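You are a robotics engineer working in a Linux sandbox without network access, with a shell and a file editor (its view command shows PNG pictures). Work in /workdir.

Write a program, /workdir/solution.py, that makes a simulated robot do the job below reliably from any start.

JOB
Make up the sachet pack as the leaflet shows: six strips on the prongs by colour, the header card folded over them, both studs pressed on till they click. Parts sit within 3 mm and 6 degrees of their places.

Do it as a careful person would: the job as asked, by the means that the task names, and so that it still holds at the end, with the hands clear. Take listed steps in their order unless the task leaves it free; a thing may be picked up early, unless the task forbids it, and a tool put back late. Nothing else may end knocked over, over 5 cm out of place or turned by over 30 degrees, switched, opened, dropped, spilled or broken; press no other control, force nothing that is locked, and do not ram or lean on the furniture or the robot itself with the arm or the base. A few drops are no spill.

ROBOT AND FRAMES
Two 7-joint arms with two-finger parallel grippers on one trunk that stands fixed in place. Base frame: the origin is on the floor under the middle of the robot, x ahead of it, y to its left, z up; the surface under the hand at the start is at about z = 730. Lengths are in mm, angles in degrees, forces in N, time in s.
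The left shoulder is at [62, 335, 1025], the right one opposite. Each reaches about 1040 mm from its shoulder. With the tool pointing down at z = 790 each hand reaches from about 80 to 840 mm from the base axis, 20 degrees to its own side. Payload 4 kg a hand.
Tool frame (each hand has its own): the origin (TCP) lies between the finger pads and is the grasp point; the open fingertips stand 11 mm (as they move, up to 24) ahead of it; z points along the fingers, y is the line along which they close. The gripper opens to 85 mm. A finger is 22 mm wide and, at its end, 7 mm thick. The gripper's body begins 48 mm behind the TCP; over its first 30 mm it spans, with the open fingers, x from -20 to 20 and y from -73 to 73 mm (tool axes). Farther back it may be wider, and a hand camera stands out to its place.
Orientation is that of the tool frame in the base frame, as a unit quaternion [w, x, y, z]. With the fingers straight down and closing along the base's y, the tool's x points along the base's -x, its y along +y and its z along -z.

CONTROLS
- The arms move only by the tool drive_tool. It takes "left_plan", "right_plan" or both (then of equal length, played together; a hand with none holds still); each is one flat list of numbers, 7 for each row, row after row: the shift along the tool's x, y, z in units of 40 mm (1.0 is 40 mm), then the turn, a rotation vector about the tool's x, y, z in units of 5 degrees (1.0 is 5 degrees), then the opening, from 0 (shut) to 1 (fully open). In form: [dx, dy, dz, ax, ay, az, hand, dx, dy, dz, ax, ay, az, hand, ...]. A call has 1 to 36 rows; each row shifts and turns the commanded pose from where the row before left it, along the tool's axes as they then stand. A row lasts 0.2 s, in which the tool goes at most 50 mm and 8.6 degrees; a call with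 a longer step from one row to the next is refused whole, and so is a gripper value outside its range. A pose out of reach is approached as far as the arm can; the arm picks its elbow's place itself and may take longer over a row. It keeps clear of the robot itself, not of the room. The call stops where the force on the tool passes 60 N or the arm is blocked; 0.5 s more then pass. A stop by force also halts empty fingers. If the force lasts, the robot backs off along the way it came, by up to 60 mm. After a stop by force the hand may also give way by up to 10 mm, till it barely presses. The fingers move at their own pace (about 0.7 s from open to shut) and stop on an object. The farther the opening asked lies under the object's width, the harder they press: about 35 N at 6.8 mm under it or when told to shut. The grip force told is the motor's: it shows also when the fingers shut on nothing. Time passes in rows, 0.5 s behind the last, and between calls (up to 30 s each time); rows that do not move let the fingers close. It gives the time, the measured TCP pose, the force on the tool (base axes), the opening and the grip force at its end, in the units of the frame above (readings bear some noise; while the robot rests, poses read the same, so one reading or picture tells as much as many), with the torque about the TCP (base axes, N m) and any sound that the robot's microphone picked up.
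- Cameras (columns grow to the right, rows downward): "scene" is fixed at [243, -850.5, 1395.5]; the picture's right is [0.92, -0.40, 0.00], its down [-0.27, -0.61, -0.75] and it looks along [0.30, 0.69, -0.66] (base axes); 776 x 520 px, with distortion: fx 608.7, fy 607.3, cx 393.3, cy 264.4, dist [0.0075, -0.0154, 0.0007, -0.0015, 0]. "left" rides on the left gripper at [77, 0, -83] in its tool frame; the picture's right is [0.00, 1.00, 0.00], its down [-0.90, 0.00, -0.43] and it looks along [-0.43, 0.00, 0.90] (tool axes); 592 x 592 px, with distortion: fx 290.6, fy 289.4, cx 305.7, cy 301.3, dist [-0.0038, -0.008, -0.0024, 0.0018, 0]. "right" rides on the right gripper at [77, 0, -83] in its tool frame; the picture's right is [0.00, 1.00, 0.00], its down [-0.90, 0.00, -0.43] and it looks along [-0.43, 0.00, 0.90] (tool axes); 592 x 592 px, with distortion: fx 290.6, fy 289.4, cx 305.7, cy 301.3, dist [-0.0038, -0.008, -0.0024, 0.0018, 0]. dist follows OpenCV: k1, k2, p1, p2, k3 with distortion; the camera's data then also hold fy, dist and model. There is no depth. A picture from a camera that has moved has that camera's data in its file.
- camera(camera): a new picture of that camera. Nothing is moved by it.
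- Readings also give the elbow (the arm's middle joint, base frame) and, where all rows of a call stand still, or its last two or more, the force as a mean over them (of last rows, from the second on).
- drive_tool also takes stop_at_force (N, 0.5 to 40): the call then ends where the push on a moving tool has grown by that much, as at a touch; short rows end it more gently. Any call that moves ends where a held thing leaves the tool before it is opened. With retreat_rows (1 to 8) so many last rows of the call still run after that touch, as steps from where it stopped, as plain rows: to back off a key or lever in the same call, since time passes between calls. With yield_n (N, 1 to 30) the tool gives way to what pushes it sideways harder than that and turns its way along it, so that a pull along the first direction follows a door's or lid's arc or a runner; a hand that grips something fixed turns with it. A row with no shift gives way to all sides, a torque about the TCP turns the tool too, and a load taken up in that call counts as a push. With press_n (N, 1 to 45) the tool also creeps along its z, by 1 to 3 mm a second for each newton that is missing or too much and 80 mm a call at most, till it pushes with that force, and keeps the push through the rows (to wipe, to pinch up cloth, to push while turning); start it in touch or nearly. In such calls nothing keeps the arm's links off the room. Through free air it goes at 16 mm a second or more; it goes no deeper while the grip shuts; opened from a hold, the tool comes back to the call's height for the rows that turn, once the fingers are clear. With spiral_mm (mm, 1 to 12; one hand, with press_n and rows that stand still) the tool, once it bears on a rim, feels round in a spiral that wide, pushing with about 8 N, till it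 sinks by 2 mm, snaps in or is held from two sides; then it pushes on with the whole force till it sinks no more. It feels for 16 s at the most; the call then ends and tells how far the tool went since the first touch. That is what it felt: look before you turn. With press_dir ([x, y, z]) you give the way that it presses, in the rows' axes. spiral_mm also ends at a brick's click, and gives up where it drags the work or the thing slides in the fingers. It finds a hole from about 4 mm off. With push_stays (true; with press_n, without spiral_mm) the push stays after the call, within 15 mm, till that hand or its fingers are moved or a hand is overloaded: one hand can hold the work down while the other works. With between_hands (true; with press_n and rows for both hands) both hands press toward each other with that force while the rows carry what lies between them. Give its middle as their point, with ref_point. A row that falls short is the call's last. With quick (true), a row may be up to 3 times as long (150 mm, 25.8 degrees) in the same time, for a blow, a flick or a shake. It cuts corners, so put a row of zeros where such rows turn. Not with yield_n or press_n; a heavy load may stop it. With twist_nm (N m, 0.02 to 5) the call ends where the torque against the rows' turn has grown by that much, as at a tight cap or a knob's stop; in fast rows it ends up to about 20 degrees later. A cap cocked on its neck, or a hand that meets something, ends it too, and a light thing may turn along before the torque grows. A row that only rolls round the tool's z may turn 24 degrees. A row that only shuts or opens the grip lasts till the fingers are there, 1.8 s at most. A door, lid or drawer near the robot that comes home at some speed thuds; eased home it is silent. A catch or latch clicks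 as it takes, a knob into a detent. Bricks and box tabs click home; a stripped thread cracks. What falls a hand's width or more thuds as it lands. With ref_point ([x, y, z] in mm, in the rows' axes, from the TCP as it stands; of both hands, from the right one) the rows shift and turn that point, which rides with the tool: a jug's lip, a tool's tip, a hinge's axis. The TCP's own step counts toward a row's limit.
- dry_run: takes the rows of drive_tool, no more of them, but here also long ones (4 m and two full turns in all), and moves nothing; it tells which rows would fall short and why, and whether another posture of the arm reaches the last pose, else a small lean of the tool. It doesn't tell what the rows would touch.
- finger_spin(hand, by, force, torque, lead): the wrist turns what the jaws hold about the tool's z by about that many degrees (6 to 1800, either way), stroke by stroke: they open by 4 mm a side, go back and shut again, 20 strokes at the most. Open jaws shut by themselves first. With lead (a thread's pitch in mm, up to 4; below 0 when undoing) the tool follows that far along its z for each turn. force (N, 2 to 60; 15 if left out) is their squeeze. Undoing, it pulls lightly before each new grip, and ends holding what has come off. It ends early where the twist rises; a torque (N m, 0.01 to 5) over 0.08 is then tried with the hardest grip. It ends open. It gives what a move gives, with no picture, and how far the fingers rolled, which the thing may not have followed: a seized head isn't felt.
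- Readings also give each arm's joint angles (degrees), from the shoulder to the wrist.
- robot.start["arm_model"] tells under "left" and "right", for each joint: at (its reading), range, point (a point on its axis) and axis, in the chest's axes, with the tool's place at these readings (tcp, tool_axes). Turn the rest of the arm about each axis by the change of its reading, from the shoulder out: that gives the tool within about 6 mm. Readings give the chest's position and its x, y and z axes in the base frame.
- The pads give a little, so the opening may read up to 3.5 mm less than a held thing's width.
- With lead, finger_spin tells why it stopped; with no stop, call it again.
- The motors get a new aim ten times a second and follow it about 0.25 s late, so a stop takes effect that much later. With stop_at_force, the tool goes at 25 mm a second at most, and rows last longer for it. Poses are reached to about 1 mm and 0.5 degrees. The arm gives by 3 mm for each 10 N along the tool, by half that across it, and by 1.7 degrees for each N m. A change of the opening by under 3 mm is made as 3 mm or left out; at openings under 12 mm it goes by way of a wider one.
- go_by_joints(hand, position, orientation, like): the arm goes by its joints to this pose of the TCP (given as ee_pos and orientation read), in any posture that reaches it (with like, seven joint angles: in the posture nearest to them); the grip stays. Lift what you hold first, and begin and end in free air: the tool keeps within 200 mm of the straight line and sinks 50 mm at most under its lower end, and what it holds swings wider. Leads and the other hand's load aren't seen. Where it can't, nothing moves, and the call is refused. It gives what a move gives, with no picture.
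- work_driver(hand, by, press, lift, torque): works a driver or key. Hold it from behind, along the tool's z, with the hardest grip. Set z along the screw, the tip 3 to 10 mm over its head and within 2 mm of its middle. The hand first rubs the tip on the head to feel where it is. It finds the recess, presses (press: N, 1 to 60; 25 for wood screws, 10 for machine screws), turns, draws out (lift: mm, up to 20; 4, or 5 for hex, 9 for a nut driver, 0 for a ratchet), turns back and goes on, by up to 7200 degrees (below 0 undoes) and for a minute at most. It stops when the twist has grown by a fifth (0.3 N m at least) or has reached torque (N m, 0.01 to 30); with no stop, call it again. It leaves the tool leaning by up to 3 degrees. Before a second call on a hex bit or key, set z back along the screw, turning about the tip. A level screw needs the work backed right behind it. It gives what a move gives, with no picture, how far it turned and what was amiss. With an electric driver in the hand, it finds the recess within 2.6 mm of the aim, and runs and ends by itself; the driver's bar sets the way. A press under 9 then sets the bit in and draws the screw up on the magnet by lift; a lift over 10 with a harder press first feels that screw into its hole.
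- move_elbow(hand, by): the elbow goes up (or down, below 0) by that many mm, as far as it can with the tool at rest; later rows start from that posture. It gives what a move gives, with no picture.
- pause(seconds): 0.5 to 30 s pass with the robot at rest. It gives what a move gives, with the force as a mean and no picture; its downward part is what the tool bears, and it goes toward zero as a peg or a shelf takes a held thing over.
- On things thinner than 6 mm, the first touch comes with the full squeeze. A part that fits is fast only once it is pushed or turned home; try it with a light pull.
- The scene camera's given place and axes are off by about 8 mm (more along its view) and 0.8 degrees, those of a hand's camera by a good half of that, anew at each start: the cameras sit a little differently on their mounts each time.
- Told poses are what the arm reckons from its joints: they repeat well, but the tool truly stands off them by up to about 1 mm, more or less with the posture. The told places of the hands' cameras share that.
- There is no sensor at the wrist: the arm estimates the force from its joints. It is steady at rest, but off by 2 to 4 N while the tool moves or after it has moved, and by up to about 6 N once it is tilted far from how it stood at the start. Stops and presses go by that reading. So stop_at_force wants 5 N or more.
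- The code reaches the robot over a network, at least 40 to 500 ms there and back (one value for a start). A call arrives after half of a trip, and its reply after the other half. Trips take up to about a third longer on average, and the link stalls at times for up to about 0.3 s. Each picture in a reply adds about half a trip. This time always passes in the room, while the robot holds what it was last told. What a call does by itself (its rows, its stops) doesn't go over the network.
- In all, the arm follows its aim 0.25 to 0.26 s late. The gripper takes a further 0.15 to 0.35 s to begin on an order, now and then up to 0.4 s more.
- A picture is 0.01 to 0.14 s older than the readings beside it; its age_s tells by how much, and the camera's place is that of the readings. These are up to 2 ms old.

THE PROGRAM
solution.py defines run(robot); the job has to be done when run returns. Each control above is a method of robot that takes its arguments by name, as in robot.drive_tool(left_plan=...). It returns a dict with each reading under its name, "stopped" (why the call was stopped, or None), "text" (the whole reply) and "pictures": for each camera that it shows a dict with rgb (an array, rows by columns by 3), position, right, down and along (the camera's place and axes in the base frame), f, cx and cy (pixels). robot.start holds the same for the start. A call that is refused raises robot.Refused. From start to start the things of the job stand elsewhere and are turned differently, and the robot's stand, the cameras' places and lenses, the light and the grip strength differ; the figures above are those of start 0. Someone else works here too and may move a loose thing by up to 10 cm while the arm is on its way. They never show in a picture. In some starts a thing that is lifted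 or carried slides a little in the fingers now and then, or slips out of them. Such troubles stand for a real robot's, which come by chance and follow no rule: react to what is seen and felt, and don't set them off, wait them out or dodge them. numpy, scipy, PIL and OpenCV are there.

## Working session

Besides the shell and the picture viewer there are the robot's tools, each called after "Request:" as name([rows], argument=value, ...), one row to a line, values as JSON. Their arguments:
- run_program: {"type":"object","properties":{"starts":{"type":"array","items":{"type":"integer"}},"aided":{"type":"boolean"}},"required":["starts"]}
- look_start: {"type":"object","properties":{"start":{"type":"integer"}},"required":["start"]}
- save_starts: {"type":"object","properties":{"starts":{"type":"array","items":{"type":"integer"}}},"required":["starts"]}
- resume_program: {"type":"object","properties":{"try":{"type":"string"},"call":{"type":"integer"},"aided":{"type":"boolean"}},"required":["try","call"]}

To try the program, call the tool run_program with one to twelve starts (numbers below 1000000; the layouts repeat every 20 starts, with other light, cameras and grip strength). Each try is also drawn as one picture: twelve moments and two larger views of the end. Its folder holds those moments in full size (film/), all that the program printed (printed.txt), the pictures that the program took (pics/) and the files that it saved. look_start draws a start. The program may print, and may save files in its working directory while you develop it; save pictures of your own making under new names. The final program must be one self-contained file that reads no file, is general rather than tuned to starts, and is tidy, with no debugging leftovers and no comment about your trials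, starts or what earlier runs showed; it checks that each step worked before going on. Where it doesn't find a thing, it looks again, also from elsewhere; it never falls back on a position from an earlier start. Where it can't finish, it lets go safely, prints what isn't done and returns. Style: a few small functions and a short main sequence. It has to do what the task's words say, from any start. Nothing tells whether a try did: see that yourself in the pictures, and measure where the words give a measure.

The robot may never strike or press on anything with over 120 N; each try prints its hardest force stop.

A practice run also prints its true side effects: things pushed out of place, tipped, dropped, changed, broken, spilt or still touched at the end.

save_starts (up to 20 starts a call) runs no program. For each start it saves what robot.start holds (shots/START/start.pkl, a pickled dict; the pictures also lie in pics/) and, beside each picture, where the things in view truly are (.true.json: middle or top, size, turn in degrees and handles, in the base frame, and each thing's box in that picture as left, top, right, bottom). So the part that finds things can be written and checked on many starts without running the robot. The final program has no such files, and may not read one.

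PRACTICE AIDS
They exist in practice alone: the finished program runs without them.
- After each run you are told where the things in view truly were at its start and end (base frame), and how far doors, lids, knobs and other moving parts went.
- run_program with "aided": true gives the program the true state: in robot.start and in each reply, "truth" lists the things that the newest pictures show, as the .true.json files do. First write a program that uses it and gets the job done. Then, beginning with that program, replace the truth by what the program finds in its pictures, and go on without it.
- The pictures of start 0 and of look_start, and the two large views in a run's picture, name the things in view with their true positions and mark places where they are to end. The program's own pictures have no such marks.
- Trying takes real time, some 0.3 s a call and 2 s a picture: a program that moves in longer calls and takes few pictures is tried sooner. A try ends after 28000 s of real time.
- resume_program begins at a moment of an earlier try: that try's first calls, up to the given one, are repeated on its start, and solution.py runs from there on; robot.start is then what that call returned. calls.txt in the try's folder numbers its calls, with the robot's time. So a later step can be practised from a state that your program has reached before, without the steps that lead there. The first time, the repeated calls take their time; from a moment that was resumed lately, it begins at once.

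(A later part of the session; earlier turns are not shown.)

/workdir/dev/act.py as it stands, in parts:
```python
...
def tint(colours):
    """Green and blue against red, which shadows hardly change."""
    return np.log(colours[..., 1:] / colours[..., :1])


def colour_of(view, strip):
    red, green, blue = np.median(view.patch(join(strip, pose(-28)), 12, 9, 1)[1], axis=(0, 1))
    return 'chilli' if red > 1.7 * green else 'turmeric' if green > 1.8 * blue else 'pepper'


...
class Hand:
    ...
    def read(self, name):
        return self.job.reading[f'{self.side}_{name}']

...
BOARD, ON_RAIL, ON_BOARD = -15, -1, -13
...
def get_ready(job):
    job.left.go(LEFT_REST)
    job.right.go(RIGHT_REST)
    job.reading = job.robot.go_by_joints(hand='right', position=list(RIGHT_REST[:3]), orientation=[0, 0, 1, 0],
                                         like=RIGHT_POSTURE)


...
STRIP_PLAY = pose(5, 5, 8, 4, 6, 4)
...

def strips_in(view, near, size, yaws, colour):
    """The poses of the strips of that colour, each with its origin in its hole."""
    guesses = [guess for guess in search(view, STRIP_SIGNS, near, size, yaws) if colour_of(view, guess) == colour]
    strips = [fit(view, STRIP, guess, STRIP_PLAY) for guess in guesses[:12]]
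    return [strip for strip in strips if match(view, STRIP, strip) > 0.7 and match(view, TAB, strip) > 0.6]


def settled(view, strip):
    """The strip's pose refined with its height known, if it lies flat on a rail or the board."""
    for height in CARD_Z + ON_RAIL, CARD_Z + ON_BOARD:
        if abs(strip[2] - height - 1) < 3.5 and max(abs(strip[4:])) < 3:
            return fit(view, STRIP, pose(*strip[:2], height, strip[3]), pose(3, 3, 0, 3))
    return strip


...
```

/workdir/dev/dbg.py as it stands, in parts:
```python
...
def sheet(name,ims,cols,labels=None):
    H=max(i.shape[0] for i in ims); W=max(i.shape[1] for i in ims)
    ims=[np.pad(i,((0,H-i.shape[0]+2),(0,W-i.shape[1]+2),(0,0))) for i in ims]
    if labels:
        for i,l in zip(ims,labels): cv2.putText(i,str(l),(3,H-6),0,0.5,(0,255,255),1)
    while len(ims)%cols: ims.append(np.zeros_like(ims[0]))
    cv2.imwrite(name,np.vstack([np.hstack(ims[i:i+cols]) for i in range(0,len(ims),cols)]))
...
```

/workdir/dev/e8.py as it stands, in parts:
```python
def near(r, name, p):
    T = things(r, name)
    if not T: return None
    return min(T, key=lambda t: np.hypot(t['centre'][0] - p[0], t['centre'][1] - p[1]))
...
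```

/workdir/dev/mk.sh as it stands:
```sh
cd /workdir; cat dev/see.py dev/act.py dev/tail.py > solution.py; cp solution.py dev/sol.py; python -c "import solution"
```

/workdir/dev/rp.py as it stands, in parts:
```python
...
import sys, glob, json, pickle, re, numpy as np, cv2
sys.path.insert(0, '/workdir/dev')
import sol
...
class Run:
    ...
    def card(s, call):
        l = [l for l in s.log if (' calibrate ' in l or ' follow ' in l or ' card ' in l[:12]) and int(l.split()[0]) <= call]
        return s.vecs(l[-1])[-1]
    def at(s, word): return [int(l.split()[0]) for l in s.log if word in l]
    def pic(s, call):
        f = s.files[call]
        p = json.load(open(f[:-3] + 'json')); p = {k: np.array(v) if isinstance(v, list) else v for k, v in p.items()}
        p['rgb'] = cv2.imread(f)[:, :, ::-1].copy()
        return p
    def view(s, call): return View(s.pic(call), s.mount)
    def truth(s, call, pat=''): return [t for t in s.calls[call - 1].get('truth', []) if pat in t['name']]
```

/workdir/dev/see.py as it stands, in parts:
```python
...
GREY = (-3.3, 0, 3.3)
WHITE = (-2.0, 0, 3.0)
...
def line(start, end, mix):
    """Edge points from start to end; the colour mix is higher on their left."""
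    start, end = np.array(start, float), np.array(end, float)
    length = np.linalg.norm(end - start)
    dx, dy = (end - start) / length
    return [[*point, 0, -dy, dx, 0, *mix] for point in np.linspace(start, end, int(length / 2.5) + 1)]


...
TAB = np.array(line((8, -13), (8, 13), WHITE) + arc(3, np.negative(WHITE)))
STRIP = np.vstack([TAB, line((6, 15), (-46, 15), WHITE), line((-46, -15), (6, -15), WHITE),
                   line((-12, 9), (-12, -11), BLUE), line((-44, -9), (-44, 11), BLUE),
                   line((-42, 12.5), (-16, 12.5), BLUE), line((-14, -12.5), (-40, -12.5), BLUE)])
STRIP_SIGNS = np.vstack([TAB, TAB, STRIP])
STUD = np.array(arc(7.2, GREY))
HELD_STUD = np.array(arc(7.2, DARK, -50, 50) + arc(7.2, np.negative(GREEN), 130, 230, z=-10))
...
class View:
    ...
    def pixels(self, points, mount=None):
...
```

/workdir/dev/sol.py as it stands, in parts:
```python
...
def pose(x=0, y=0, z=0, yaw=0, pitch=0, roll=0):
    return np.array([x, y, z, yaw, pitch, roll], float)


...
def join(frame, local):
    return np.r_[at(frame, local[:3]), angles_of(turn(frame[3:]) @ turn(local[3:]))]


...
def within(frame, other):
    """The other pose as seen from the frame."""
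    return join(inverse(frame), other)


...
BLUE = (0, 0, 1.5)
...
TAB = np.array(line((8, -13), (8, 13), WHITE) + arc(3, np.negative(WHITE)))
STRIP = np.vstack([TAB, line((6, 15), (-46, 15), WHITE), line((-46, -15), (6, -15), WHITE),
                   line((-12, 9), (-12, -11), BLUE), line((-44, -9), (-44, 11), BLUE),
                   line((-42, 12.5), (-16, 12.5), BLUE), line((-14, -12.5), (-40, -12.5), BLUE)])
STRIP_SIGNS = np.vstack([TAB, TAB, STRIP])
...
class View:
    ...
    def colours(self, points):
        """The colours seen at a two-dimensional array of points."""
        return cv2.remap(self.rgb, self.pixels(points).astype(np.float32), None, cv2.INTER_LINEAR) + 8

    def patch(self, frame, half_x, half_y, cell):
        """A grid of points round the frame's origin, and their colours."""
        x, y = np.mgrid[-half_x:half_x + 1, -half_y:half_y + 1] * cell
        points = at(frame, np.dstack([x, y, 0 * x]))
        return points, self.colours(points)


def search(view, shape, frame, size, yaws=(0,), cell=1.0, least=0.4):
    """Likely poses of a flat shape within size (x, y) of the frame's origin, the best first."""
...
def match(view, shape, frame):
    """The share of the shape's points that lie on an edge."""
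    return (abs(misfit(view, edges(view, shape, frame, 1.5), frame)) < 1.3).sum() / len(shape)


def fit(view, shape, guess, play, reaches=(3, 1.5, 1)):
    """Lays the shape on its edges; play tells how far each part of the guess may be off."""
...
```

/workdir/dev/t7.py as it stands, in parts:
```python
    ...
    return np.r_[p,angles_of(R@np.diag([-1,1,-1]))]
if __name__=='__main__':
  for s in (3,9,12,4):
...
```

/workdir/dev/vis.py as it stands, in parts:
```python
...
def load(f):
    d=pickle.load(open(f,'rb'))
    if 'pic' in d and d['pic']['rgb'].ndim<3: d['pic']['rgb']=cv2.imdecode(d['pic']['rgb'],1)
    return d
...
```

```bash
cd /workdir; cat > dev/ev_strips.py <<'E'
import sys; sys.path.insert(0,'/workdir/dev')
from rp import *
import time
def true_strips(r,c):
    out=[]
    for t in r.truth(c,' strip'):
        if 'size' in t:
            p=join(pose(*t['centre'],t['yaw']+90),pose(20))
            out.append((t['name'].split()[0],p,t['tilt']))
    return out
def wood(r):
    c=r.cams[0]; card=r.card(40)
    return np.median(tint(r.view(c).patch(join(card,pose(-60,0,BOARD)),30,30,3)[1]),axis=(0,1))
if __name__=='__main__':
  rows=[]
  for n in [f'016_start{s}' for s in (0,3,4,9)]+['015_start42','015_start28']:
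    r=Run(n); w=wood(r); seen=set()
    for c in r.cams:
        if c<25 or 'camera' not in r.files[c] and 'right' not in r.files[c]: continue
        v=r.view(c); card=r.card(c)
        if v.picture['position'][2]<755+290+70: continue
        T=true_strips(r,c); key=tuple(sorted(tuple(p[:2].round()) for _,p,_ in T))
        if key in seen: continue
        seen.add(key)
        gs=search(v,STRIP_SIGNS,join(card,pose(-70,0,-4)),(190,430),range(0,360,5))
        for k,g in enumerate(gs):
            s=fit(v,STRIP,g,STRIP_PLAY); m=match(v,STRIP,s)
            if m<0.55: continue
            ok=[t for t in T if np.linalg.norm((t[1]-s)[:2])<9 and abs((t[1][3]-s[3]+180)%360-180)<20]
            tab=at(s,[[(x,y,0) for x in (-5,0,5)] for y in (-10,-6,6,10)])
            col=v.colours(tab).reshape(-1,3); sach=np.median(v.patch(join(s,pose(-28)),12,9,1)[1],axis=(0,1))
            b=np.quantile(tint(col)[:,1]-w[1],0.2); br=np.quantile(col[:,2],0.2)/sach[2]
            rows.append((bool(ok),m,match(v,TAB,s),b,br,k,n,c,colour_of(v,s),within(card,s)))
  pickle.dump(rows,open('/tmp/rows.pkl','wb'))
  A=np.array([r[:6] for r in rows],float); ok=A[:,0]>0
  print(ok.sum(),(~ok).sum())
  print('true  q',np.quantile(A[ok,1:],[0,0.02,0.1,0.5,1],axis=0))
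  print('false q',np.quantile(A[~ok,1:],[0,0.5,0.9,0.98,1],axis=0))
  for r in rows:
    good=r[3]>0.15 and r[4]>1.5
    if good!=r[0]: print(r[0],np.array(r[1:6]),*r[6:])
E
time python dev/ev_strips.py
```

```text
246 1128
true  q [[ 0.67  0.07  0.3   1.74  0.  ]
 [ 0.74  0.55  0.3   2.01  0.  ]
 [ 0.79  0.72  0.32  2.35  0.  ]
 [ 0.96  1.    0.35  4.36  3.  ]
 [ 1.    1.    0.41  8.22 35.  ]]
false q [[ 0.56  0.   -1.64  0.31  0.  ]
 [ 0.74  0.38 -0.28  0.99 17.  ]
 [ 0.78  0.62  0.17  1.51 34.  ]
 [ 0.83  0.77  0.27  2.24 38.  ]
 [ 1.    1.    0.35  4.48 39.  ]]
False [0.99 0.97 0.35 4.41 1.  ] 016_start0 222 turmeric [ 18.27 -71.53  -5.33   8.7    2.68  -1.64]
False [0.97 0.93 0.35 4.48 1.  ] 016_start0 275 turmeric [ 18.92 -71.78  -6.28   8.72   2.18  -1.96]
False [1.   1.   0.35 4.41 1.  ] 016_start0 292 turmeric [ 17.96 -71.8   -4.42   8.97   3.36  -2.2 ]
False [0.98 1.   0.35 4.4  1.  ] 016_start0 313 turmeric [ 18.72 -72.07  -6.19   8.92   1.97  -2.49]
False [0.71 0.48 0.28 1.92 9.  ] 016_start3 47 pepper [ -80.82   24.19    9.37 -178.94   -8.72   -0.5 ]
False [ 0.71  0.48  0.27  1.88 10.  ] 016_start3 64 pepper [ -80.62   24.24    9.81 -179.08   -8.23   -0.95]
False [ 0.72  0.52  0.28  1.82 12.  ] 016_start3 64 pepper [ -90.31  -25.63   12.29 -179.49   -9.72    1.16]
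False [0.71 0.41 0.27 1.72 7.  ] 016_start3 85 pepper [-119.22   24.44   10.22 -178.99  -10.63   -0.57]
False [0.71 0.41 0.28 1.85 9.  ] 016_start3 85 pepper [-120.69  -24.8     5.06  179.37   -7.99    1.66]
False [ 0.71  0.48  0.28  1.93 10.  ] 016_start3 85 pepper [ -80.72   24.49   10.11 -179.3    -8.1    -0.75]
False [ 0.69  0.48  0.27  1.76 13.  ] 016_start3 85 pepper [-82.2  -24.58  13.15 179.2  -10.99   1.99]
False [0.7  0.48 0.28 1.69 8.  ] 016_start3 106 pepper [-81.9  -24.44  14.25 179.42 -10.38   1.4 ]
False [0.74 0.55 0.27 1.55 8.  ] 016_start3 122 pepper [-80.95 -25.09   7.72 179.48  -7.7    1.56]
False [0.71 0.45 0.25 1.53 9.  ] 016_start4 62 pepper [-118.59   25.95   12.92 -179.3   -11.51    0.11]
False [ 0.71  0.48  0.23  1.56 11.  ] 016_start4 79 pepper [ -90.66   25.63   10.94 -179.83   -8.51   -0.65]
False [0.72 0.52 0.25 1.74 7.  ] 016_start4 96 pepper [-100.1    23.79   10.37 -179.87  -10.26   -0.88]
False [0.71 0.48 0.24 1.67 9.  ] 016_start4 132 pepper [-90.45  23.91  12.68 179.96  -8.99  -0.  ]
False [ 0.74  0.55  0.23  1.62 10.  ] 016_start4 155 pepper [ -90.24   24.1     9.33 -179.97   -7.97   -0.25]
False [ 0.71  0.48  0.25  1.59 11.  ] 016_start4 176 pepper [-81.21 -25.32  12.49 179.03  -8.67   1.79]
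False [0.72 0.59 0.24 1.52 6.  ] 016_start4 192 pepper [-80.93 -25.54  11.63 179.34  -9.66   2.29]
False [ 0.72  0.55  0.28  1.82 11.  ] 016_start9 47 pepper [ -80.29   25.46   10.32 -179.45   -7.5    -2.44]
False [0.78 0.69 0.25 1.63 7.  ] 016_start9 67 pepper [-119.13  -25.06   13.71  178.92  -12.91    3.72]
False [0.71 0.45 0.29 1.92 9.  ] 016_start9 67 pepper [-118.96   25.93    9.83  179.98   -8.58   -0.4 ]
False [ 0.74  0.59  0.29  1.96 10.  ] 016_start9 67 pepper [-80.11 -25.51   9.31 179.28  -7.09   2.56]
False [0.72 0.45 0.26 1.6  7.  ] 016_start9 84 pepper [-119.09  -25.38   10.33  179.04  -10.54    1.7 ]
False [ 0.71  0.55  0.27  1.66 11.  ] 016_start9 84 pepper [-81.9  -24.54  20.77 179.42 -12.57   0.94]
False [ 0.68  0.38  0.21  1.51 14.  ] 015_start42 27 pepper [ -89.41  125.75   -2.97 -178.15   -5.29   -4.68]
False [0.7  0.41 0.26 1.75 7.  ] 015_start42 48 pepper [-120.77   24.76   14.6  -178.83  -10.     -2.85]
False [0.72 0.52 0.24 1.81 8.  ] 015_start42 48 pepper [ -81.82   25.25   13.29 -178.92  -11.38    0.09]
False [0.73 0.62 0.25 1.55 9.  ] 015_start42 61 pepper [ -81.11   25.35   12.37 -178.76  -11.16   -1.83]
False [ 0.73  0.52  0.29  1.98 10.  ] 015_start42 81 pepper [-80.61 -24.85   9.59 179.31  -7.46   1.12]
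False [0.77 0.62 0.29 1.72 5.  ] 015_start42 117 pepper [-80.38 -25.32   5.87 179.32  -5.83   1.26]
False [0.72 0.48 0.25 1.71 9.  ] 015_start42 117 pepper [-119.91  -25.01    7.21  179.4    -4.87    1.92]
False [0.68 0.45 0.31 2.17 7.  ] 015_start28 69 pepper [-120.98  -24.77   18.94  178.73  -14.2     3.08]
False [ 0.68  0.48  0.29  1.99 13.  ] 015_start28 69 pepper [ -83.33   23.77   21.51 -179.14  -11.49   -0.31]
False [0.67 0.48 0.33 2.06 9.  ] 015_start28 90 pepper [-83.19 -25.25  20.62 179.07 -12.69   2.24]
real	3m26.120s
user	3m19.782s
sys	0m1.085s
```

```bash
cd /workdir; cat > /tmp/t.py <<'E'
import sys; sys.path.insert(0,'/workdir/dev')
from ev_strips import *
rows=pickle.load(open('/tmp/rows.pkl','rb'))
SACHET=STRIP[(STRIP[:,6:]==BLUE).all(1)]
R={};V={}
out=[]
for r in rows:
    if r[3]<0.15: continue
    n,c=r[6:8]
    if n not in R: R[n]=Run(n)
    if (n,c) not in V: V={(n,c):R[n].view(c)}
    v=V[n,c]; s=join(R[n].card(c),r[9])
    a=join(s,pose(40)); a2=fit(v,SACHET,a,pose(2,1,0,0,0,0),(2,1)); b=join(s,pose(-40))
    out.append((r[0] or r[1]>0.95,r[1],r[2],r[3],r[4],match(v,SACHET,a),match(v,SACHET,a2),colour_of(v,a)==r[8],match(v,SACHET,b),colour_of(v,b)==r[8]))
A=np.array(out,float); ok=A[:,0]>0
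print(ok.sum(),(~ok).sum())
print('true  q',np.quantile(A[ok,1:],[0,0.02,0.1,0.5,0.9,0.98,1],axis=0))
print('false q',np.quantile(A[~ok,1:],[0,0.02,0.1,0.5,0.9,0.98,1],axis=0))
print(A[ok&((A[:,5]>0.4)|(A[:,2]<0.65))]); print(A[~ok&((A[:,5]<0.6)|(A[:,7]<1))])
E
time python /tmp/t.py
```

```text
250 160
true  q [[0.67 0.07 0.3  1.74 0.   0.   0.   0.53 1.  ]
 [0.74 0.55 0.3  2.02 0.   0.   0.   0.68 1.  ]
 [0.79 0.72 0.32 2.36 0.   0.05 0.   0.72 1.  ]
 [0.96 1.   0.35 4.39 0.03 0.05 0.   0.97 1.  ]
 [0.99 1.   0.36 7.04 0.05 0.07 1.   1.   1.  ]
 [1.   1.   0.38 7.59 0.05 0.07 1.   1.   1.  ]
 [1.   1.   0.41 8.22 0.1  0.1  1.   1.   1.  ]]
false q [[0.57 0.   0.15 0.45 0.1  0.1  0.   0.   1.  ]
 [0.58 0.1  0.15 0.58 0.12 0.1  1.   0.   1.  ]
 [0.64 0.21 0.16 0.64 0.27 0.27 1.   0.   1.  ]
 [0.69 0.48 0.19 0.96 0.57 0.57 1.   0.4  1.  ]
 [0.77 0.66 0.27 1.73 0.78 0.78 1.   0.55 1.  ]
 [0.81 0.76 0.29 1.98 0.95 0.99 1.   0.79 1.  ]
 [0.84 0.86 0.33 2.17 1.   1.   1.   1.   1.  ]]
[[1.   0.69 0.62 0.36 3.76 0.03 0.05 1.   0.95 1.  ]
 [1.   0.86 0.52 0.35 2.24 0.03 0.05 1.   1.   1.  ]
 [1.   0.86 0.62 0.3  2.37 0.03 0.05 1.   0.97 1.  ]
 [1.   0.79 0.62 0.32 2.29 0.   0.07 1.   1.   1.  ]
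 [1.   0.86 0.55 0.31 2.25 0.05 0.05 1.   1.   1.  ]
 [1.   0.9  0.62 0.32 3.32 0.05 0.05 0.   0.97 1.  ]
 [1.   0.77 0.59 0.35 2.16 0.   0.07 1.   1.   1.  ]
 [1.   0.88 0.62 0.35 3.68 0.03 0.07 0.   0.88 1.  ]
 [1.   0.87 0.62 0.36 3.56 0.05 0.07 0.   0.93 1.  ]
 [1.   0.74 0.52 0.32 2.33 0.03 0.03 1.   0.97 1.  ]
 [1.   0.74 0.52 0.33 2.36 0.   0.   1.   1.   1.  ]
 [1.   0.67 0.07 0.35 2.53 0.   0.   1.   0.72 1.  ]
 [1.   0.84 0.55 0.35 2.57 0.03 0.05 1.   0.55 1.  ]]
[[0.   0.65 0.48 0.18 1.03 0.1  0.1  1.   0.35 1.  ]
 [0.   0.65 0.48 0.18 0.96 0.12 0.12 1.   0.38 1.  ]
 [0.   0.61 0.38 0.27 1.34 0.4  0.45 1.   0.25 1.  ]
 [0.   0.67 0.55 0.18 0.98 0.1  0.1  1.   0.38 1.  ]
 [0.   0.67 0.55 0.19 1.   0.12 0.12 1.   0.4  1.  ]
 [0.   0.64 0.48 0.2  1.1  0.12 0.1  1.   0.4  1.  ]
 [0.   0.65 0.48 0.18 1.03 0.12 0.12 1.   0.4  1.  ]
 [0.   0.64 0.48 0.18 1.   0.12 0.12 1.   0.4  1.  ]
 [0.   0.64 0.48 0.2  1.08 0.1  0.1  1.   0.35 1.  ]
 [0.   0.64 0.48 0.2  1.08 0.12 0.1  1.   0.38 1.  ]
 [0.   0.79 0.72 0.17 0.78 0.4  0.4  1.   0.38 1.  ]
 [0.   0.67 0.41 0.19 0.88 0.57 0.57 1.   0.35 1.  ]
 [0.   0.63 0.34 0.18 1.27 0.45 0.45 1.   0.4  1.  ]
 [0.   0.74 0.62 0.15 0.68 0.3  0.3  1.   0.4  1.  ]
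 [0.   0.66 0.52 0.26 0.81 0.57 0.6  1.   0.   1.  ]
 [0.   0.67 0.38 0.19 0.76 0.33 0.35 1.   0.4  1.  ]
 [0.   0.77 0.66 0.17 0.75 0.42 0.4  1.   0.38 1.  ]
 [0.   0.69 0.41 0.2  0.99 0.57 0.6  1.   0.4  1.  ]
 [0.   0.75 0.62 0.2  0.6  0.28 0.28 1.   0.55 1.  ]
 [0.   0.66 0.59 0.25 0.66 0.53 0.55 1.   0.   1.  ]
 [0.   0.6  0.48 0.24 0.68 0.53 0.55 1.   0.07 1.  ]
 [0.   0.79 0.76 0.17 0.75 0.42 0.4  1.   0.4  1.  ]
 [0.   0.67 0.38 0.18 0.8  0.35 0.3  1.   0.35 1.  ]
 [0.   0.65 0.52 0.29 0.83 0.57 0.55 1.   0.   1.  ]
 [0.   0.64 0.24 0.17 0.7  0.3  0.33 1.   0.4  1.  ]
 [0.   0.64 0.52 0.25 0.61 0.55 0.57 1.   0.   1.  ]
 [0.   0.65 0.17 0.16 1.03 0.42 0.65 1.   0.47 1.  ]
 [0.   0.64 0.24 0.2  0.74 0.17 0.33 1.   0.42 1.  ]
 [0.   0.64 0.24 0.18 0.7  0.33 0.33 1.   0.4  1.  ]
 [0.   0.68 0.38 0.16 0.74 0.33 0.3  1.   0.38 1.  ]
 [0.   0.77 0.69 0.15 0.76 0.28 0.28 1.   0.38 1.  ]
 [0.   0.58 0.59 0.15 0.6  0.55 0.55 1.   0.12 1.  ]
 [0.   0.77 0.69 0.16 0.61 0.3  0.28 1.   0.38 1.  ]
 [0.   0.66 0.55 0.22 0.71 0.53 0.57 1.   0.   1.  ]
 [0.   0.72 0.55 0.15 0.5  0.23 0.33 1.   0.38 1.  ]
 [0.   0.57 0.52 0.2  0.66 0.45 0.55 1.   0.   1.  ]
 [0.   0.77 0.72 0.15 0.7  0.28 0.28 1.   0.4  1.  ]
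 [0.   0.77 0.62 0.16 0.6  0.3  0.3  1.   0.38 1.  ]
 [0.   0.64 0.34 0.16 1.33 0.47 0.45 1.   0.38 1.  ]
 [0.   0.65 0.55 0.21 0.7  0.57 0.57 1.   0.   1.  ]
 [0.   0.58 0.62 0.15 0.51 0.45 0.53 1.   0.   1.  ]
 [0.   0.81 0.69 0.17 0.62 0.28 0.3  1.   0.4  1.  ]
 [0.   0.66 0.59 0.23 0.79 0.57 0.55 1.   0.23 1.  ]
 [0.   0.58 0.52 0.23 0.66 0.38 0.5  1.   0.15 1.  ]
 [0.   0.66 0.66 0.24 0.74 0.53 0.57 1.   0.   1.  ]
 [0.   0.77 0.76 0.15 0.73 0.35 0.35 1.   0.4  1.  ]
 [0.   0.72 0.59 0.24 1.52 0.57 0.62 1.   0.42 1.  ]
 [0.   0.68 0.45 0.16 1.05 0.57 0.57 1.   0.28 1.  ]
 [0.   0.62 0.62 0.22 0.58 0.4  0.53 1.   0.07 1.  ]
 [0.   0.57 0.66 0.19 0.96 0.33 0.33 0.   0.95 1.  ]
 [0.   0.62 0.72 0.21 0.95 0.33 0.28 0.   0.72 1.  ]
 [0.   0.7  0.45 0.23 0.94 0.57 0.6  1.   0.4  1.  ]
 [0.   0.68 0.69 0.27 0.63 0.4  0.57 1.   0.07 1.  ]
 [0.   0.65 0.28 0.16 0.45 0.12 0.1  1.   0.55 1.  ]
 [0.   0.67 0.34 0.2  0.88 0.57 0.57 1.   0.38 1.  ]
 [0.   0.67 0.38 0.16 0.69 0.33 0.33 1.   0.33 1.  ]
 [0.   0.76 0.66 0.16 0.85 0.12 0.28 1.   0.47 1.  ]
 [0.   0.78 0.69 0.25 1.63 0.55 0.55 1.   0.42 1.  ]
 [0.   0.74 0.59 0.29 1.96 0.57 0.6  1.   0.42 1.  ]
 [0.   0.77 0.45 0.17 0.74 0.53 0.5  1.   0.   1.  ]
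 [0.   0.69 0.45 0.18 0.8  0.57 0.57 1.   0.35 1.  ]
 [0.   0.61 0.66 0.26 0.62 0.4  0.55 1.   0.05 1.  ]
 [0.   0.62 0.24 0.16 0.62 0.3  0.3  1.   0.4  1.  ]
 [0.   0.66 0.34 0.15 0.71 0.3  0.3  1.   0.3  1.  ]
 [0.   0.72 0.45 0.26 1.6  0.57 0.57 1.   0.4  1.  ]
 [0.   0.71 0.55 0.27 1.66 0.57 0.45 1.   0.45 1.  ]
 [0.   0.57 0.55 0.27 0.62 0.42 0.57 1.   0.07 1.  ]
 [0.   0.68 0.38 0.21 1.51 0.5  0.47 1.   0.4  1.  ]
 [0.   0.67 0.38 0.17 1.39 0.5  0.47 1.   0.57 1.  ]
 [0.   0.68 0.41 0.18 1.41 0.5  0.5  1.   0.47 1.  ]
 [0.   0.67 0.41 0.17 1.37 0.53 0.53 1.   0.4  1.  ]
 [0.   0.69 0.52 0.2  0.84 0.55 0.57 1.   0.45 1.  ]
 [0.   0.68 0.38 0.15 1.37 0.47 0.55 1.   0.53 1.  ]
 [0.   0.65 0.62 0.18 0.81 0.42 0.4  1.   0.03 1.  ]
 [0.   0.76 0.55 0.22 1.43 0.57 0.62 1.   0.4  1.  ]
 [0.   0.64 0.38 0.18 1.42 0.53 0.5  1.   0.38 1.  ]
 [0.   0.62 0.55 0.2  0.88 0.4  0.57 1.   0.1  1.  ]
 [0.   0.68 0.62 0.21 0.87 0.45 0.62 1.   0.07 1.  ]
 [0.   0.65 0.55 0.24 0.92 0.45 0.6  1.   0.23 1.  ]
 [0.   0.65 0.55 0.24 0.86 0.5  0.65 1.   0.05 1.  ]
 [0.   0.82 0.86 0.19 0.81 0.23 0.23 1.   0.17 1.  ]
 [0.   0.69 0.69 0.19 0.69 0.25 0.28 1.   0.33 1.  ]
 [0.   0.8  0.79 0.18 0.83 0.28 0.23 1.   0.25 1.  ]
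 [0.   0.78 0.76 0.16 0.83 0.33 0.3  1.   0.17 1.  ]
 [0.   0.68 0.48 0.29 1.99 0.47 0.35 1.   0.4  1.  ]
 [0.   0.68 0.72 0.19 0.64 0.28 0.2  1.   0.28 1.  ]
 [0.   0.68 0.48 0.17 0.69 0.33 0.33 1.   0.12 1.  ]
 [0.   0.59 0.41 0.25 0.84 0.2  0.2  1.   0.35 1.  ]
 [0.   0.67 0.48 0.33 2.06 0.53 0.38 1.   0.4  1.  ]
 [0.   0.59 0.38 0.17 0.76 0.3  0.15 1.   0.28 1.  ]
 [0.   0.64 0.31 0.26 0.65 0.28 0.23 1.   0.2  1.  ]]
real	0m6.127s
user	0m6.065s
sys	0m0.184s
```

```bash
cd /workdir; cat > /tmp/t.py <<'E'
import sys; sys.path.insert(0,'/workdir/dev')
from rp import *
ims=[];lab=[]
for s in (0,3,4,9):
    r=Run(f'016_start{s}')
    for c in r.at('INJECTED'):
        if r.calls[c-1]['right_opening']>30: continue
        card=r.card(c)
        hand=within(card,pose(*r.calls[c-1]['right_ee_pos']))
        T=r.truth(c+2,'stud')
        print(s,c,hand[:3].round(),[(within(card,pose(*t['centre']))[:3].round().tolist(),t['tilt']) for t in T])
    for c in r.at('RETRY the stud'):
        cam=[k for k in r.cams if k<=c][-1]
        ims.append(r.pic(cam)['rgb'][150:450,150:450,::-1].copy()); lab.append(f'{s}/{cam}')
        print('   ',s,c,[l for l in r.log if l and c-7<=int(l.split()[0])<=c and 'stud' in l])
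sheet('/tmp/a.png',ims,4,lab)
E
python /tmp/t.py | cut -c1-330
```

```text
0 367 [ 3. 26. 65.] [([28.0, 157.0, -9.0], 0), ([8.0, 6.0, 11.0], 16)]
0 389 [  59. -110.   65.] [([44.0, -76.0, -9.0], 0), ([8.0, 6.0, 11.0], 16)]
0 424 [  60. -151.   25.] [([54.0, -136.0, -9.0], 0), ([8.0, 6.0, 11.0], 16)]
0 457 [  54. -138.   67.] [([54.0, -138.0, -9.0], 0), ([8.0, 6.0, 11.0], 16)]
    0 355 ['351   stud [  25.29 -154.85] 264 8.40', '351   stud [ 27.43 155.48] 252 7.99', '353   stud [  25.82 -154.56] 201 7.59', '355   stud at -0.00 -0.03', '355 RETRY the stud is no longer where it was']
    0 404 ['397   stud [ 44.46 -77.74] 298 7.99', '399   stud [ 44.13 -77.07] 230 7.99', '402   stud [-138.59  -78.83] 202 7.19', '404 RETRY the stud is no longer where it was']
    0 439 ['434   stud [  53.65 -137.63] 219 7.99', '437   stud [-139.71  -79.92] 219 7.19', '439 RETRY the stud is no longer where it was']
    0 472 ['467   stud [  54.36 -139.14] 211 7.99', '470   stud [-138.79  -79.59] 217 7.00', '472 RETRY the stud is no longer where it was']
3 239 [  59. -110.   24.] [([81.0, 164.0, -9.0], 0), ([48.0, -85.0, -9.0], 0)]
3 252 [ 49. -83.  67.] [([81.0, 164.0, -9.0], 0), ([48.0, -85.0, -9.0], 0)]
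3 278 [ 5. 27. 67.] [([81.0, 164.0, -9.0], 0), ([3.0, 24.0, 22.0], 0)]
3 292 [ 3. 25. 66.] [([53.0, 113.0, -9.0], 0), ([3.0, 24.0, 22.0], 0)]
4 186 [ -67. -156.  160.] [([54.0, 118.0, -9.0], 0), ([87.0, -115.0, -9.0], 0)]
4 279 [ 4. 26. 67.] [([8.0, 34.0, 16.0], 1)]
4 326 [  61. -110.   45.] [([8.0, 34.0, 17.0], 1), ([42.0, -62.0, -9.0], 0)]
4 351 [ 42. -60.  67.] [([8.0, 34.0, 17.0], 1), ([44.0, -60.0, -9.0], 0)]
4 377 [ 29. -26.  67.] [([8.0, 34.0, 17.0], 1), ([39.0, -43.0, 7.0], 1)]
    4 301 ['294   stud [  86.19 -113.59] 216 7.80', '299   stud [  86.36 -113.18] 171 6.59', '301   stud at -0.04 -0.12', '301 RETRY the stud is no longer where it was']
9 287 [ 50. 150.  67.] [([50.0, 150.0, -9.0], 0), ([79.0, -133.0, -9.0], 0)]
9 302 [  42. -119.   67.] [([50.0, 150.0, -9.0], 0), ([37.0, -8.0, 6.0], 180)]
9 322 [ 50. 150.  66.] [([48.0, 150.0, -9.0], 0), ([37.0, -8.0, 6.0], 180)]
9 351 [ 4. 27. 67.] [([4.0, 27.0, 22.0], 0), ([36.0, -8.0, 6.0], 180)]
    9 337 ['330   stud [ 48.01 148.54] 215 7.99', '335   stud [-260. -430.] 296 13.78', '337 RETRY the stud is no longer where it was']
    9 366 ['359   stud [-60.04  74.57] 116 5.79', '364   stud [-260. -430.] 244 11.98', '366 RETRY the stud is no longer where it was']
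    9 379 ['372   stud [-61.9   74.51] 125 5.79', '377   stud [-260. -430.] 196 10.98', '379 RETRY the stud is no longer where it was']
    9 392 ['385   stud [-61.73  74.56] 116 5.79', '390   stud [-260. -430.] 268 12.98', '392 RETRY the stud is no longer where it was']
```

View /tmp/a.png

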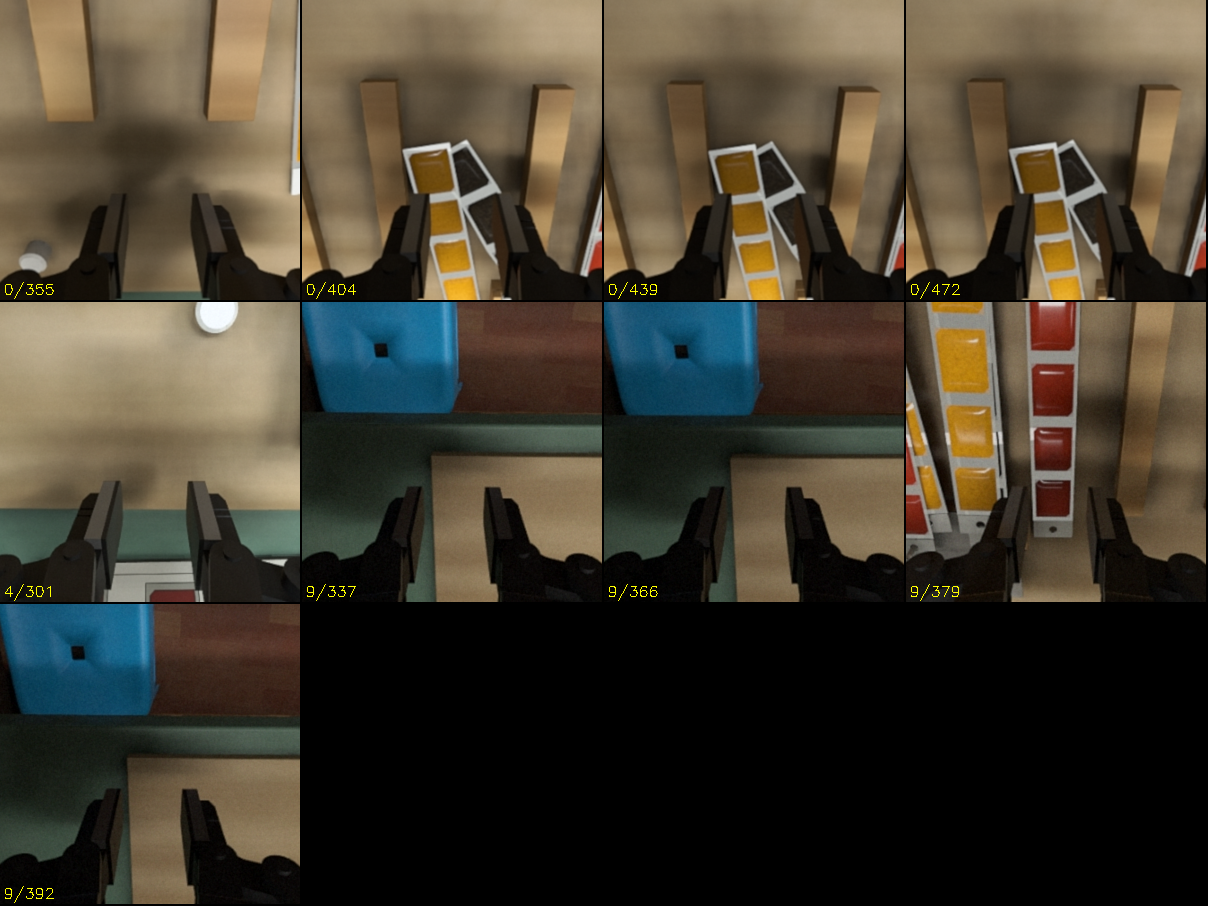

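```bash
cd /workdir; cp dev/act.py dev/act_v1.py; cp dev/see.py dev/see_v1.py; python - <<'E'
s=open('dev/see.py').read()
s=s.replace('''STRIP = np.vstack([TAB, line((6, 15), (-46, 15), WHITE), line((-46, -15), (6, -15), WHITE),
                   line((-12, 9), (-12, -11), BLUE), line((-44, -9), (-44, 11), BLUE),
                   line((-42, 12.5), (-16, 12.5), BLUE), line((-14, -12.5), (-40, -12.5), BLUE)])
''','''SACHET = np.array(line((-12, 9), (-12, -11), BLUE) + line((-44, -9), (-44, 11), BLUE)
                  + line((-42, 12.5), (-16, 12.5), BLUE) + line((-14, -12.5), (-40, -12.5), BLUE))
STRIP = np.vstack([TAB, SACHET, line((6, 15), (-46, 15), WHITE), line((-46, -15), (6, -15), WHITE)])
''')
s=s.replace('''STUD = np.array''','''CARD_BACK = np.array(line((-18, 7.5), (-18, -7.5), GREY))
STUD = np.array''',1)
open('dev/see.py','w').write(s)
a=open('dev/act.py').read()
a=a.replace('''def colour_of(view, strip):
    red, green, blue = np.median(view.patch(join(strip, pose(-28)), 12, 9, 1)[1], axis=(0, 1))
''','''def filling(view, strip):
    return np.median(view.patch(join(strip, pose(-28)), 12, 9, 1)[1], axis=(0, 1))


def colour_of(view, strip):
    red, green, blue = filling(view, strip)
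''')
i,j=a.index('def strips_in'),a.index('def settled')
a=a[:i]+'''def is_head(job, view, strip):
    """Whether the strip ends here in its white tab, with no further sachet ahead."""
    tab = view.colours(at(strip, [[(x, y, 0) for x in (-5, 0, 5)] for y in (-10, -6, 6, 10)]))
    ahead = join(strip, pose(40))
    return (np.quantile(tint(tab)[..., 1], 0.2) > job.wood[1] + 0.22
            and np.quantile(tab[..., 2], 0.2) > 1.4 * filling(view, strip)[2]
            and (colour_of(view, ahead) != colour_of(view, strip) or match(view, SACHET, ahead) < 0.25))


def fit_strip(view, guess):
    """The strip's pose near the guess, lying level or leaning on a rail."""
    strip = fit(view, STRIP, guess, STRIP_PLAY)
    for roll in -22, 22:
        if match(view, STRIP, strip) < 0.85:
            leaning = fit(view, STRIP, guess + pose(roll=roll), STRIP_PLAY, (5, 3, 1.5, 1))
            if match(view, STRIP, leaning) > match(view, STRIP, strip) + 0.06:
                strip = leaning
    return strip


def strips_in(job, view, near, size, yaws, colour):
    """The poses of the strips of that colour, each with its origin in its hole."""
    guesses = search(view, STRIP_SIGNS, pose(*near[:4]), size, yaws)
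    strips = [fit_strip(view, guess) for guess in guesses if colour_of(view, guess) == colour]
    return [strip for strip in strips if match(view, STRIP, strip) > 0.65 and is_head(job, view, strip)]


'''+a[j:]
open('dev/act.py','w').write(a)
E
sh dev/mk.sh; cat > dev/ev2.py <<'E'
import sys; sys.path.insert(0,'/workdir/dev')
from ev_strips import *
from types import SimpleNamespace
def ev(n):
    r=Run(n); job=SimpleNamespace(wood=wood(r)); seen=set(); out=[]; hit=0; tm=[]
    for c in r.cams:
        if c<25 or 'right' not in r.files[c]: continue
        v=r.view(c); card=r.card(c); far=v.picture['position'][2]>755+160+80
        T=true_strips(r,c); key=tuple(sorted(tuple(p[:2].round()) for _,p,_ in T))+tuple((v.picture['position']/8).round())
        if key in seen: continue
        seen.add(key)
        def odd(t):
            q=within(card,t[1]); return not (abs(q[3])<2 and (abs(q[0]+6)<3 and abs(q[1])>100 or abs(q[0]-4)<2.5 and abs(abs(q[1])-26)<3))
        for t in [t for t in T if odd(t)]:
            px=v.pixels(at(t[1],[(8,0,0),(-48,0,0)]))
            if px.min()<10 or px[:,0].max()>580 or px[:,1].max()>(345 if far else 400) or (not far and abs(px[0,0]-305)>30): continue
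            t0=time.time()
            S=strips_in(job,v,join(card,pose(-70,0,-4)),(190,430),range(0,360,5),t[0]) if far else strips_in(job,v,t[1]+pose(2,-2,3,2),(25,25),(-5,0,5),t[0])
            tm.append(time.time()-t0)
            ok=[s for s in S if np.linalg.norm((t[1]-s)[:2])<11]
            bad=[within(card,s).round().tolist() for s in S if not any(np.linalg.norm((u[1]-s)[:2])<11 for u in T)]
            hit+=bool(ok)
            if not ok or bad or t[2]>12: out.append(f'{n[-6:]} {c} {"far" if far else "near"} {t[0]} {within(card,t[1])[:4].round().tolist()} tilt {t[2]} -> {[within(card,s).round().tolist()+[round(match(v,STRIP,s),2)] for s in ok]} {"BAD %s"%bad if bad else ""}'.replace('.0','').replace('np.float64',''))
    return out+[f'{n} hits {hit} of {len(tm)} time {np.max(tm):.1f}']
from multiprocessing import Pool
for o in Pool(2).map(ev,[f'016_start{s}' for s in (0,3,4,9)]+['015_start42','015_start28'],1): print('\n'.join(o))
E
time python dev/ev2.py
```

```text
start0 106 far pepper [9, -21, 15, 25] tilt 40 -> [] 
start0 168 far pepper [9, -21, 15, 25] tilt 40 -> [] 
start0 188 near pepper [9, -22, 15, 25] tilt 40 -> [] 
start0 191 far pepper [9, -22, 15, 25] tilt 40 -> [] 
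start0 206 far pepper [9, -22, 15, 25] tilt 40 -> [] 
start0 222 far turmeric [-17, -79, -13, -171] tilt 180 -> [] BAD [[18, -72, -5, 9, 3, -2]]
start0 224 near turmeric [-17, -79, -13, -171] tilt 180 -> [] 
start0 240 far turmeric [-17, -79, -13, -171] tilt 180 -> [] BAD [[18, -71, -5, 9, 2, -1]]
start0 275 far turmeric [-17, -79, -13, -171] tilt 180 -> [] BAD [[19, -72, -6, 9, 2, -2]]
start0 275 far chilli [57, 281, -7, -1] tilt 29 -> [] 
start0 292 far turmeric [-17, -79, -13, -171] tilt 180 -> [] BAD [[18, -72, -4, 9, 3, -2]]
start0 292 far chilli [57, 281, -7, -1] tilt 29 -> [] 
start0 313 far turmeric [-18, -78, -13, -171] tilt 180 -> [] BAD [[19, -72, -6, 9, 2, -2]]
start0 313 far chilli [57, 281, -7, -1] tilt 29 -> [] 
start0 351 far turmeric [-18, -78, -13, -171] tilt 180 -> [] BAD [[21, -73, -12, 9, 1, -3]]
start0 373 far turmeric [-18, -78, -13, -171] tilt 180 -> [] BAD [[22, -73, -13, 9, 2, -3]]
start0 380 far pepper [2, 1, 4, 32] tilt 5 -> [] 
start0 380 far turmeric [-18, -78, -13, -171] tilt 180 -> [] BAD [[17, -75, -5, 9, 0, -0]]
start0 417 near turmeric [-18, -78, -13, -171] tilt 180 -> [] 
start0 419 near turmeric [-18, -78, -13, -171] tilt 180 -> [] 
016_start0 hits 29 of 49 time 5.8
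start3 122 far turmeric [38, -194, -8, 1] tilt 14 -> [[37, -192, -11, 2, 12, -1, (0.86)]] 
start3 124 near turmeric [38, -194, -8, 1] tilt 14 -> [[37, -193, -11, 1, 14, 0, (1)]] 
start3 160 far chilli [57, 191, -7, -16] tilt 27 -> [] 
start3 181 far chilli [57, 192, -7, -16] tilt 28 -> [] 
start3 187 far chilli [57, 192, -7, -16] tilt 28 -> [] 
start3 219 far chilli [57, 192, -7, -16] tilt 28 -> [] 
start3 230 far chilli [57, 192, -7, -16] tilt 28 -> [] 
start3 245 far chilli [57, 192, -7, -16] tilt 28 -> [] 
start3 258 far chilli [57, 192, -7, -16] tilt 28 -> [] 
016_start3 hits 4 of 11 time 5.7
start4 167 near pepper [-6, 23, 2, -0] tilt 0 -> [] 
start4 176 far pepper [-6, 23, 2, -0] tilt 0 -> [] 
start4 192 far pepper [-6, 23, 2, -0] tilt 0 -> [] 
start4 213 far pepper [-5, 23, 2, -0] tilt 0 -> [] 
start4 225 near pepper [-5, 23, 2, -0] tilt 0 -> [] 
start4 233 far pepper [-6, 23, 2, -0] tilt 0 -> [] 
start4 250 far pepper [-6, 23, 2, -0] tilt 0 -> [] 
start4 271 far pepper [-6, 23, 2, -0] tilt 0 -> [] 
start4 285 far pepper [-6, 23, 2, -0] tilt 0 -> [] 
start4 292 far pepper [-6, 23, 2, -0] tilt 0 -> [] 
start4 297 far pepper [-6, 23, 2, -0] tilt 0 -> [] 
start4 317 far pepper [-6, 23, 2, -0] tilt 0 -> [] 
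start4 383 far pepper [-6, 23, 2, -0] tilt 0 -> [] 
016_start4 hits 19 of 32 time 5.8
start9 139 far turmeric [-13, -13, 6, 4] tilt 0 -> [] 
start9 147 far turmeric [-13, -13, 6, 4] tilt 0 -> [] 
start9 195 far turmeric [-13, -13, 6, 4] tilt 0 -> [] 
start9 204 far turmeric [-13, -13, 6, 4] tilt 0 -> [] 
start9 242 far turmeric [-13, -13, 6, 4] tilt 0 -> [] 
start9 259 far turmeric [-13, -13, 6, 4] tilt 0 -> [] 
start9 261 near turmeric [-13, -13, 6, 4] tilt 0 -> [] 
start9 263 near turmeric [-13, -13, 6, 4] tilt 0 -> [] 
start9 267 near turmeric [-13, -13, 6, 4] tilt 0 -> [] 
start9 271 near turmeric [-13, -13, 6, 4] tilt 0 -> [] 
start9 277 near turmeric [-13, -13, 6, 4] tilt 0 -> [] 
start9 280 far turmeric [-13, -13, 6, 4] tilt 0 -> [] 
start9 308 far turmeric [-13, -13, 6, 4] tilt 0 -> [] 
start9 315 far turmeric [-13, -13, 6, 4] tilt 0 -> [] 
start9 315 far chilli [8, 71, -13, -1] tilt 0 -> [] 
016_start9 hits 29 of 44 time 4.2
015_start42 hits 5 of 5 time 4.6
tart28 126 far chilli [36, 201, -6, -10] tilt 24 -> [] 
tart28 146 far chilli [36, 201, -6, -10] tilt 24 -> [] 
tart28 148 far chilli [36, 201, -6, -10] tilt 24 -> [[34, 200, -5, -11, 6, -20, (0.92)]] 
tart28 150 near chilli [36, 201, -6, -10] tilt 24 -> [[36, 200, -7, -12, 5, -23, (1)]] 
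015_start28 hits 2 of 4 time 3.8
real	3m35.336s
user	6m48.914s
sys	0m1.964s
```

```bash
cd /workdir; cat > /tmp/t.py <<'E'
import sys; sys.path.insert(0,'/workdir/dev')
from ev_strips import *
from types import SimpleNamespace
ims=[]
for n,c,col,xy in (('016_start0',106,'pepper',(9,-21)),('016_start0',275,'chilli',(57,281)),('016_start3',160,'chilli',(57,191)),('016_start3',219,'chilli',(57,191)),('016_start9',139,'turmeric',(-13,-13)),('015_start28',126,'chilli',(36,201))):
    r=Run(n); job=SimpleNamespace(wood=wood(r)); v=r.view(c); card=r.card(c)
    t=[t for t in true_strips(r,c) if np.linalg.norm(within(card,t[1])[:2]-xy)<3][0]
    ims.append(top(v,t[1],-70,30,-30,30,s=3.5))
    for w in (1,0.7):
        shape=STRIP_SIGNS*[1,w,1,1,1,1,1,1,1]
        G=search(v,shape,join(card,pose(-70,0,-4)),(190,430),range(0,360,5))
        for k,g in enumerate(G):
            if np.linalg.norm((g-t[1])[:2])<14:
                o=[]
                for roll in (0,-28,28):
                    s=fit(v,STRIP,g+pose(roll=roll),STRIP_PLAY,(5,3,1.5,1)); o.append((within(card,s).round().tolist(),round(match(v,STRIP,s),2),bool(is_head(job,v,s))))
                print(n,c,w,k,colour_of(v,g),str(o).replace('.0','').replace('np.float64',''))
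sheet('/tmp/a.png',ims,6)
E
python /tmp/t.py
```

```text
016_start3 160 0.7 30 chilli [([53, 189, -1, -19, 2, -26], (0.61), True), ([55, 190, -4, -18, 0, -29], (0.6), True), ([55, 191, -4, -16, 2, -25], (0.63), True)]
016_start3 219 0.7 5 chilli [([56, 193, -7, -16, 2, -26], (0.77), True), ([56, 193, -7, -16, 2, -26], (0.77), True), ([55, 191, -6, -14, -1, -10], (0.5), True)]
```

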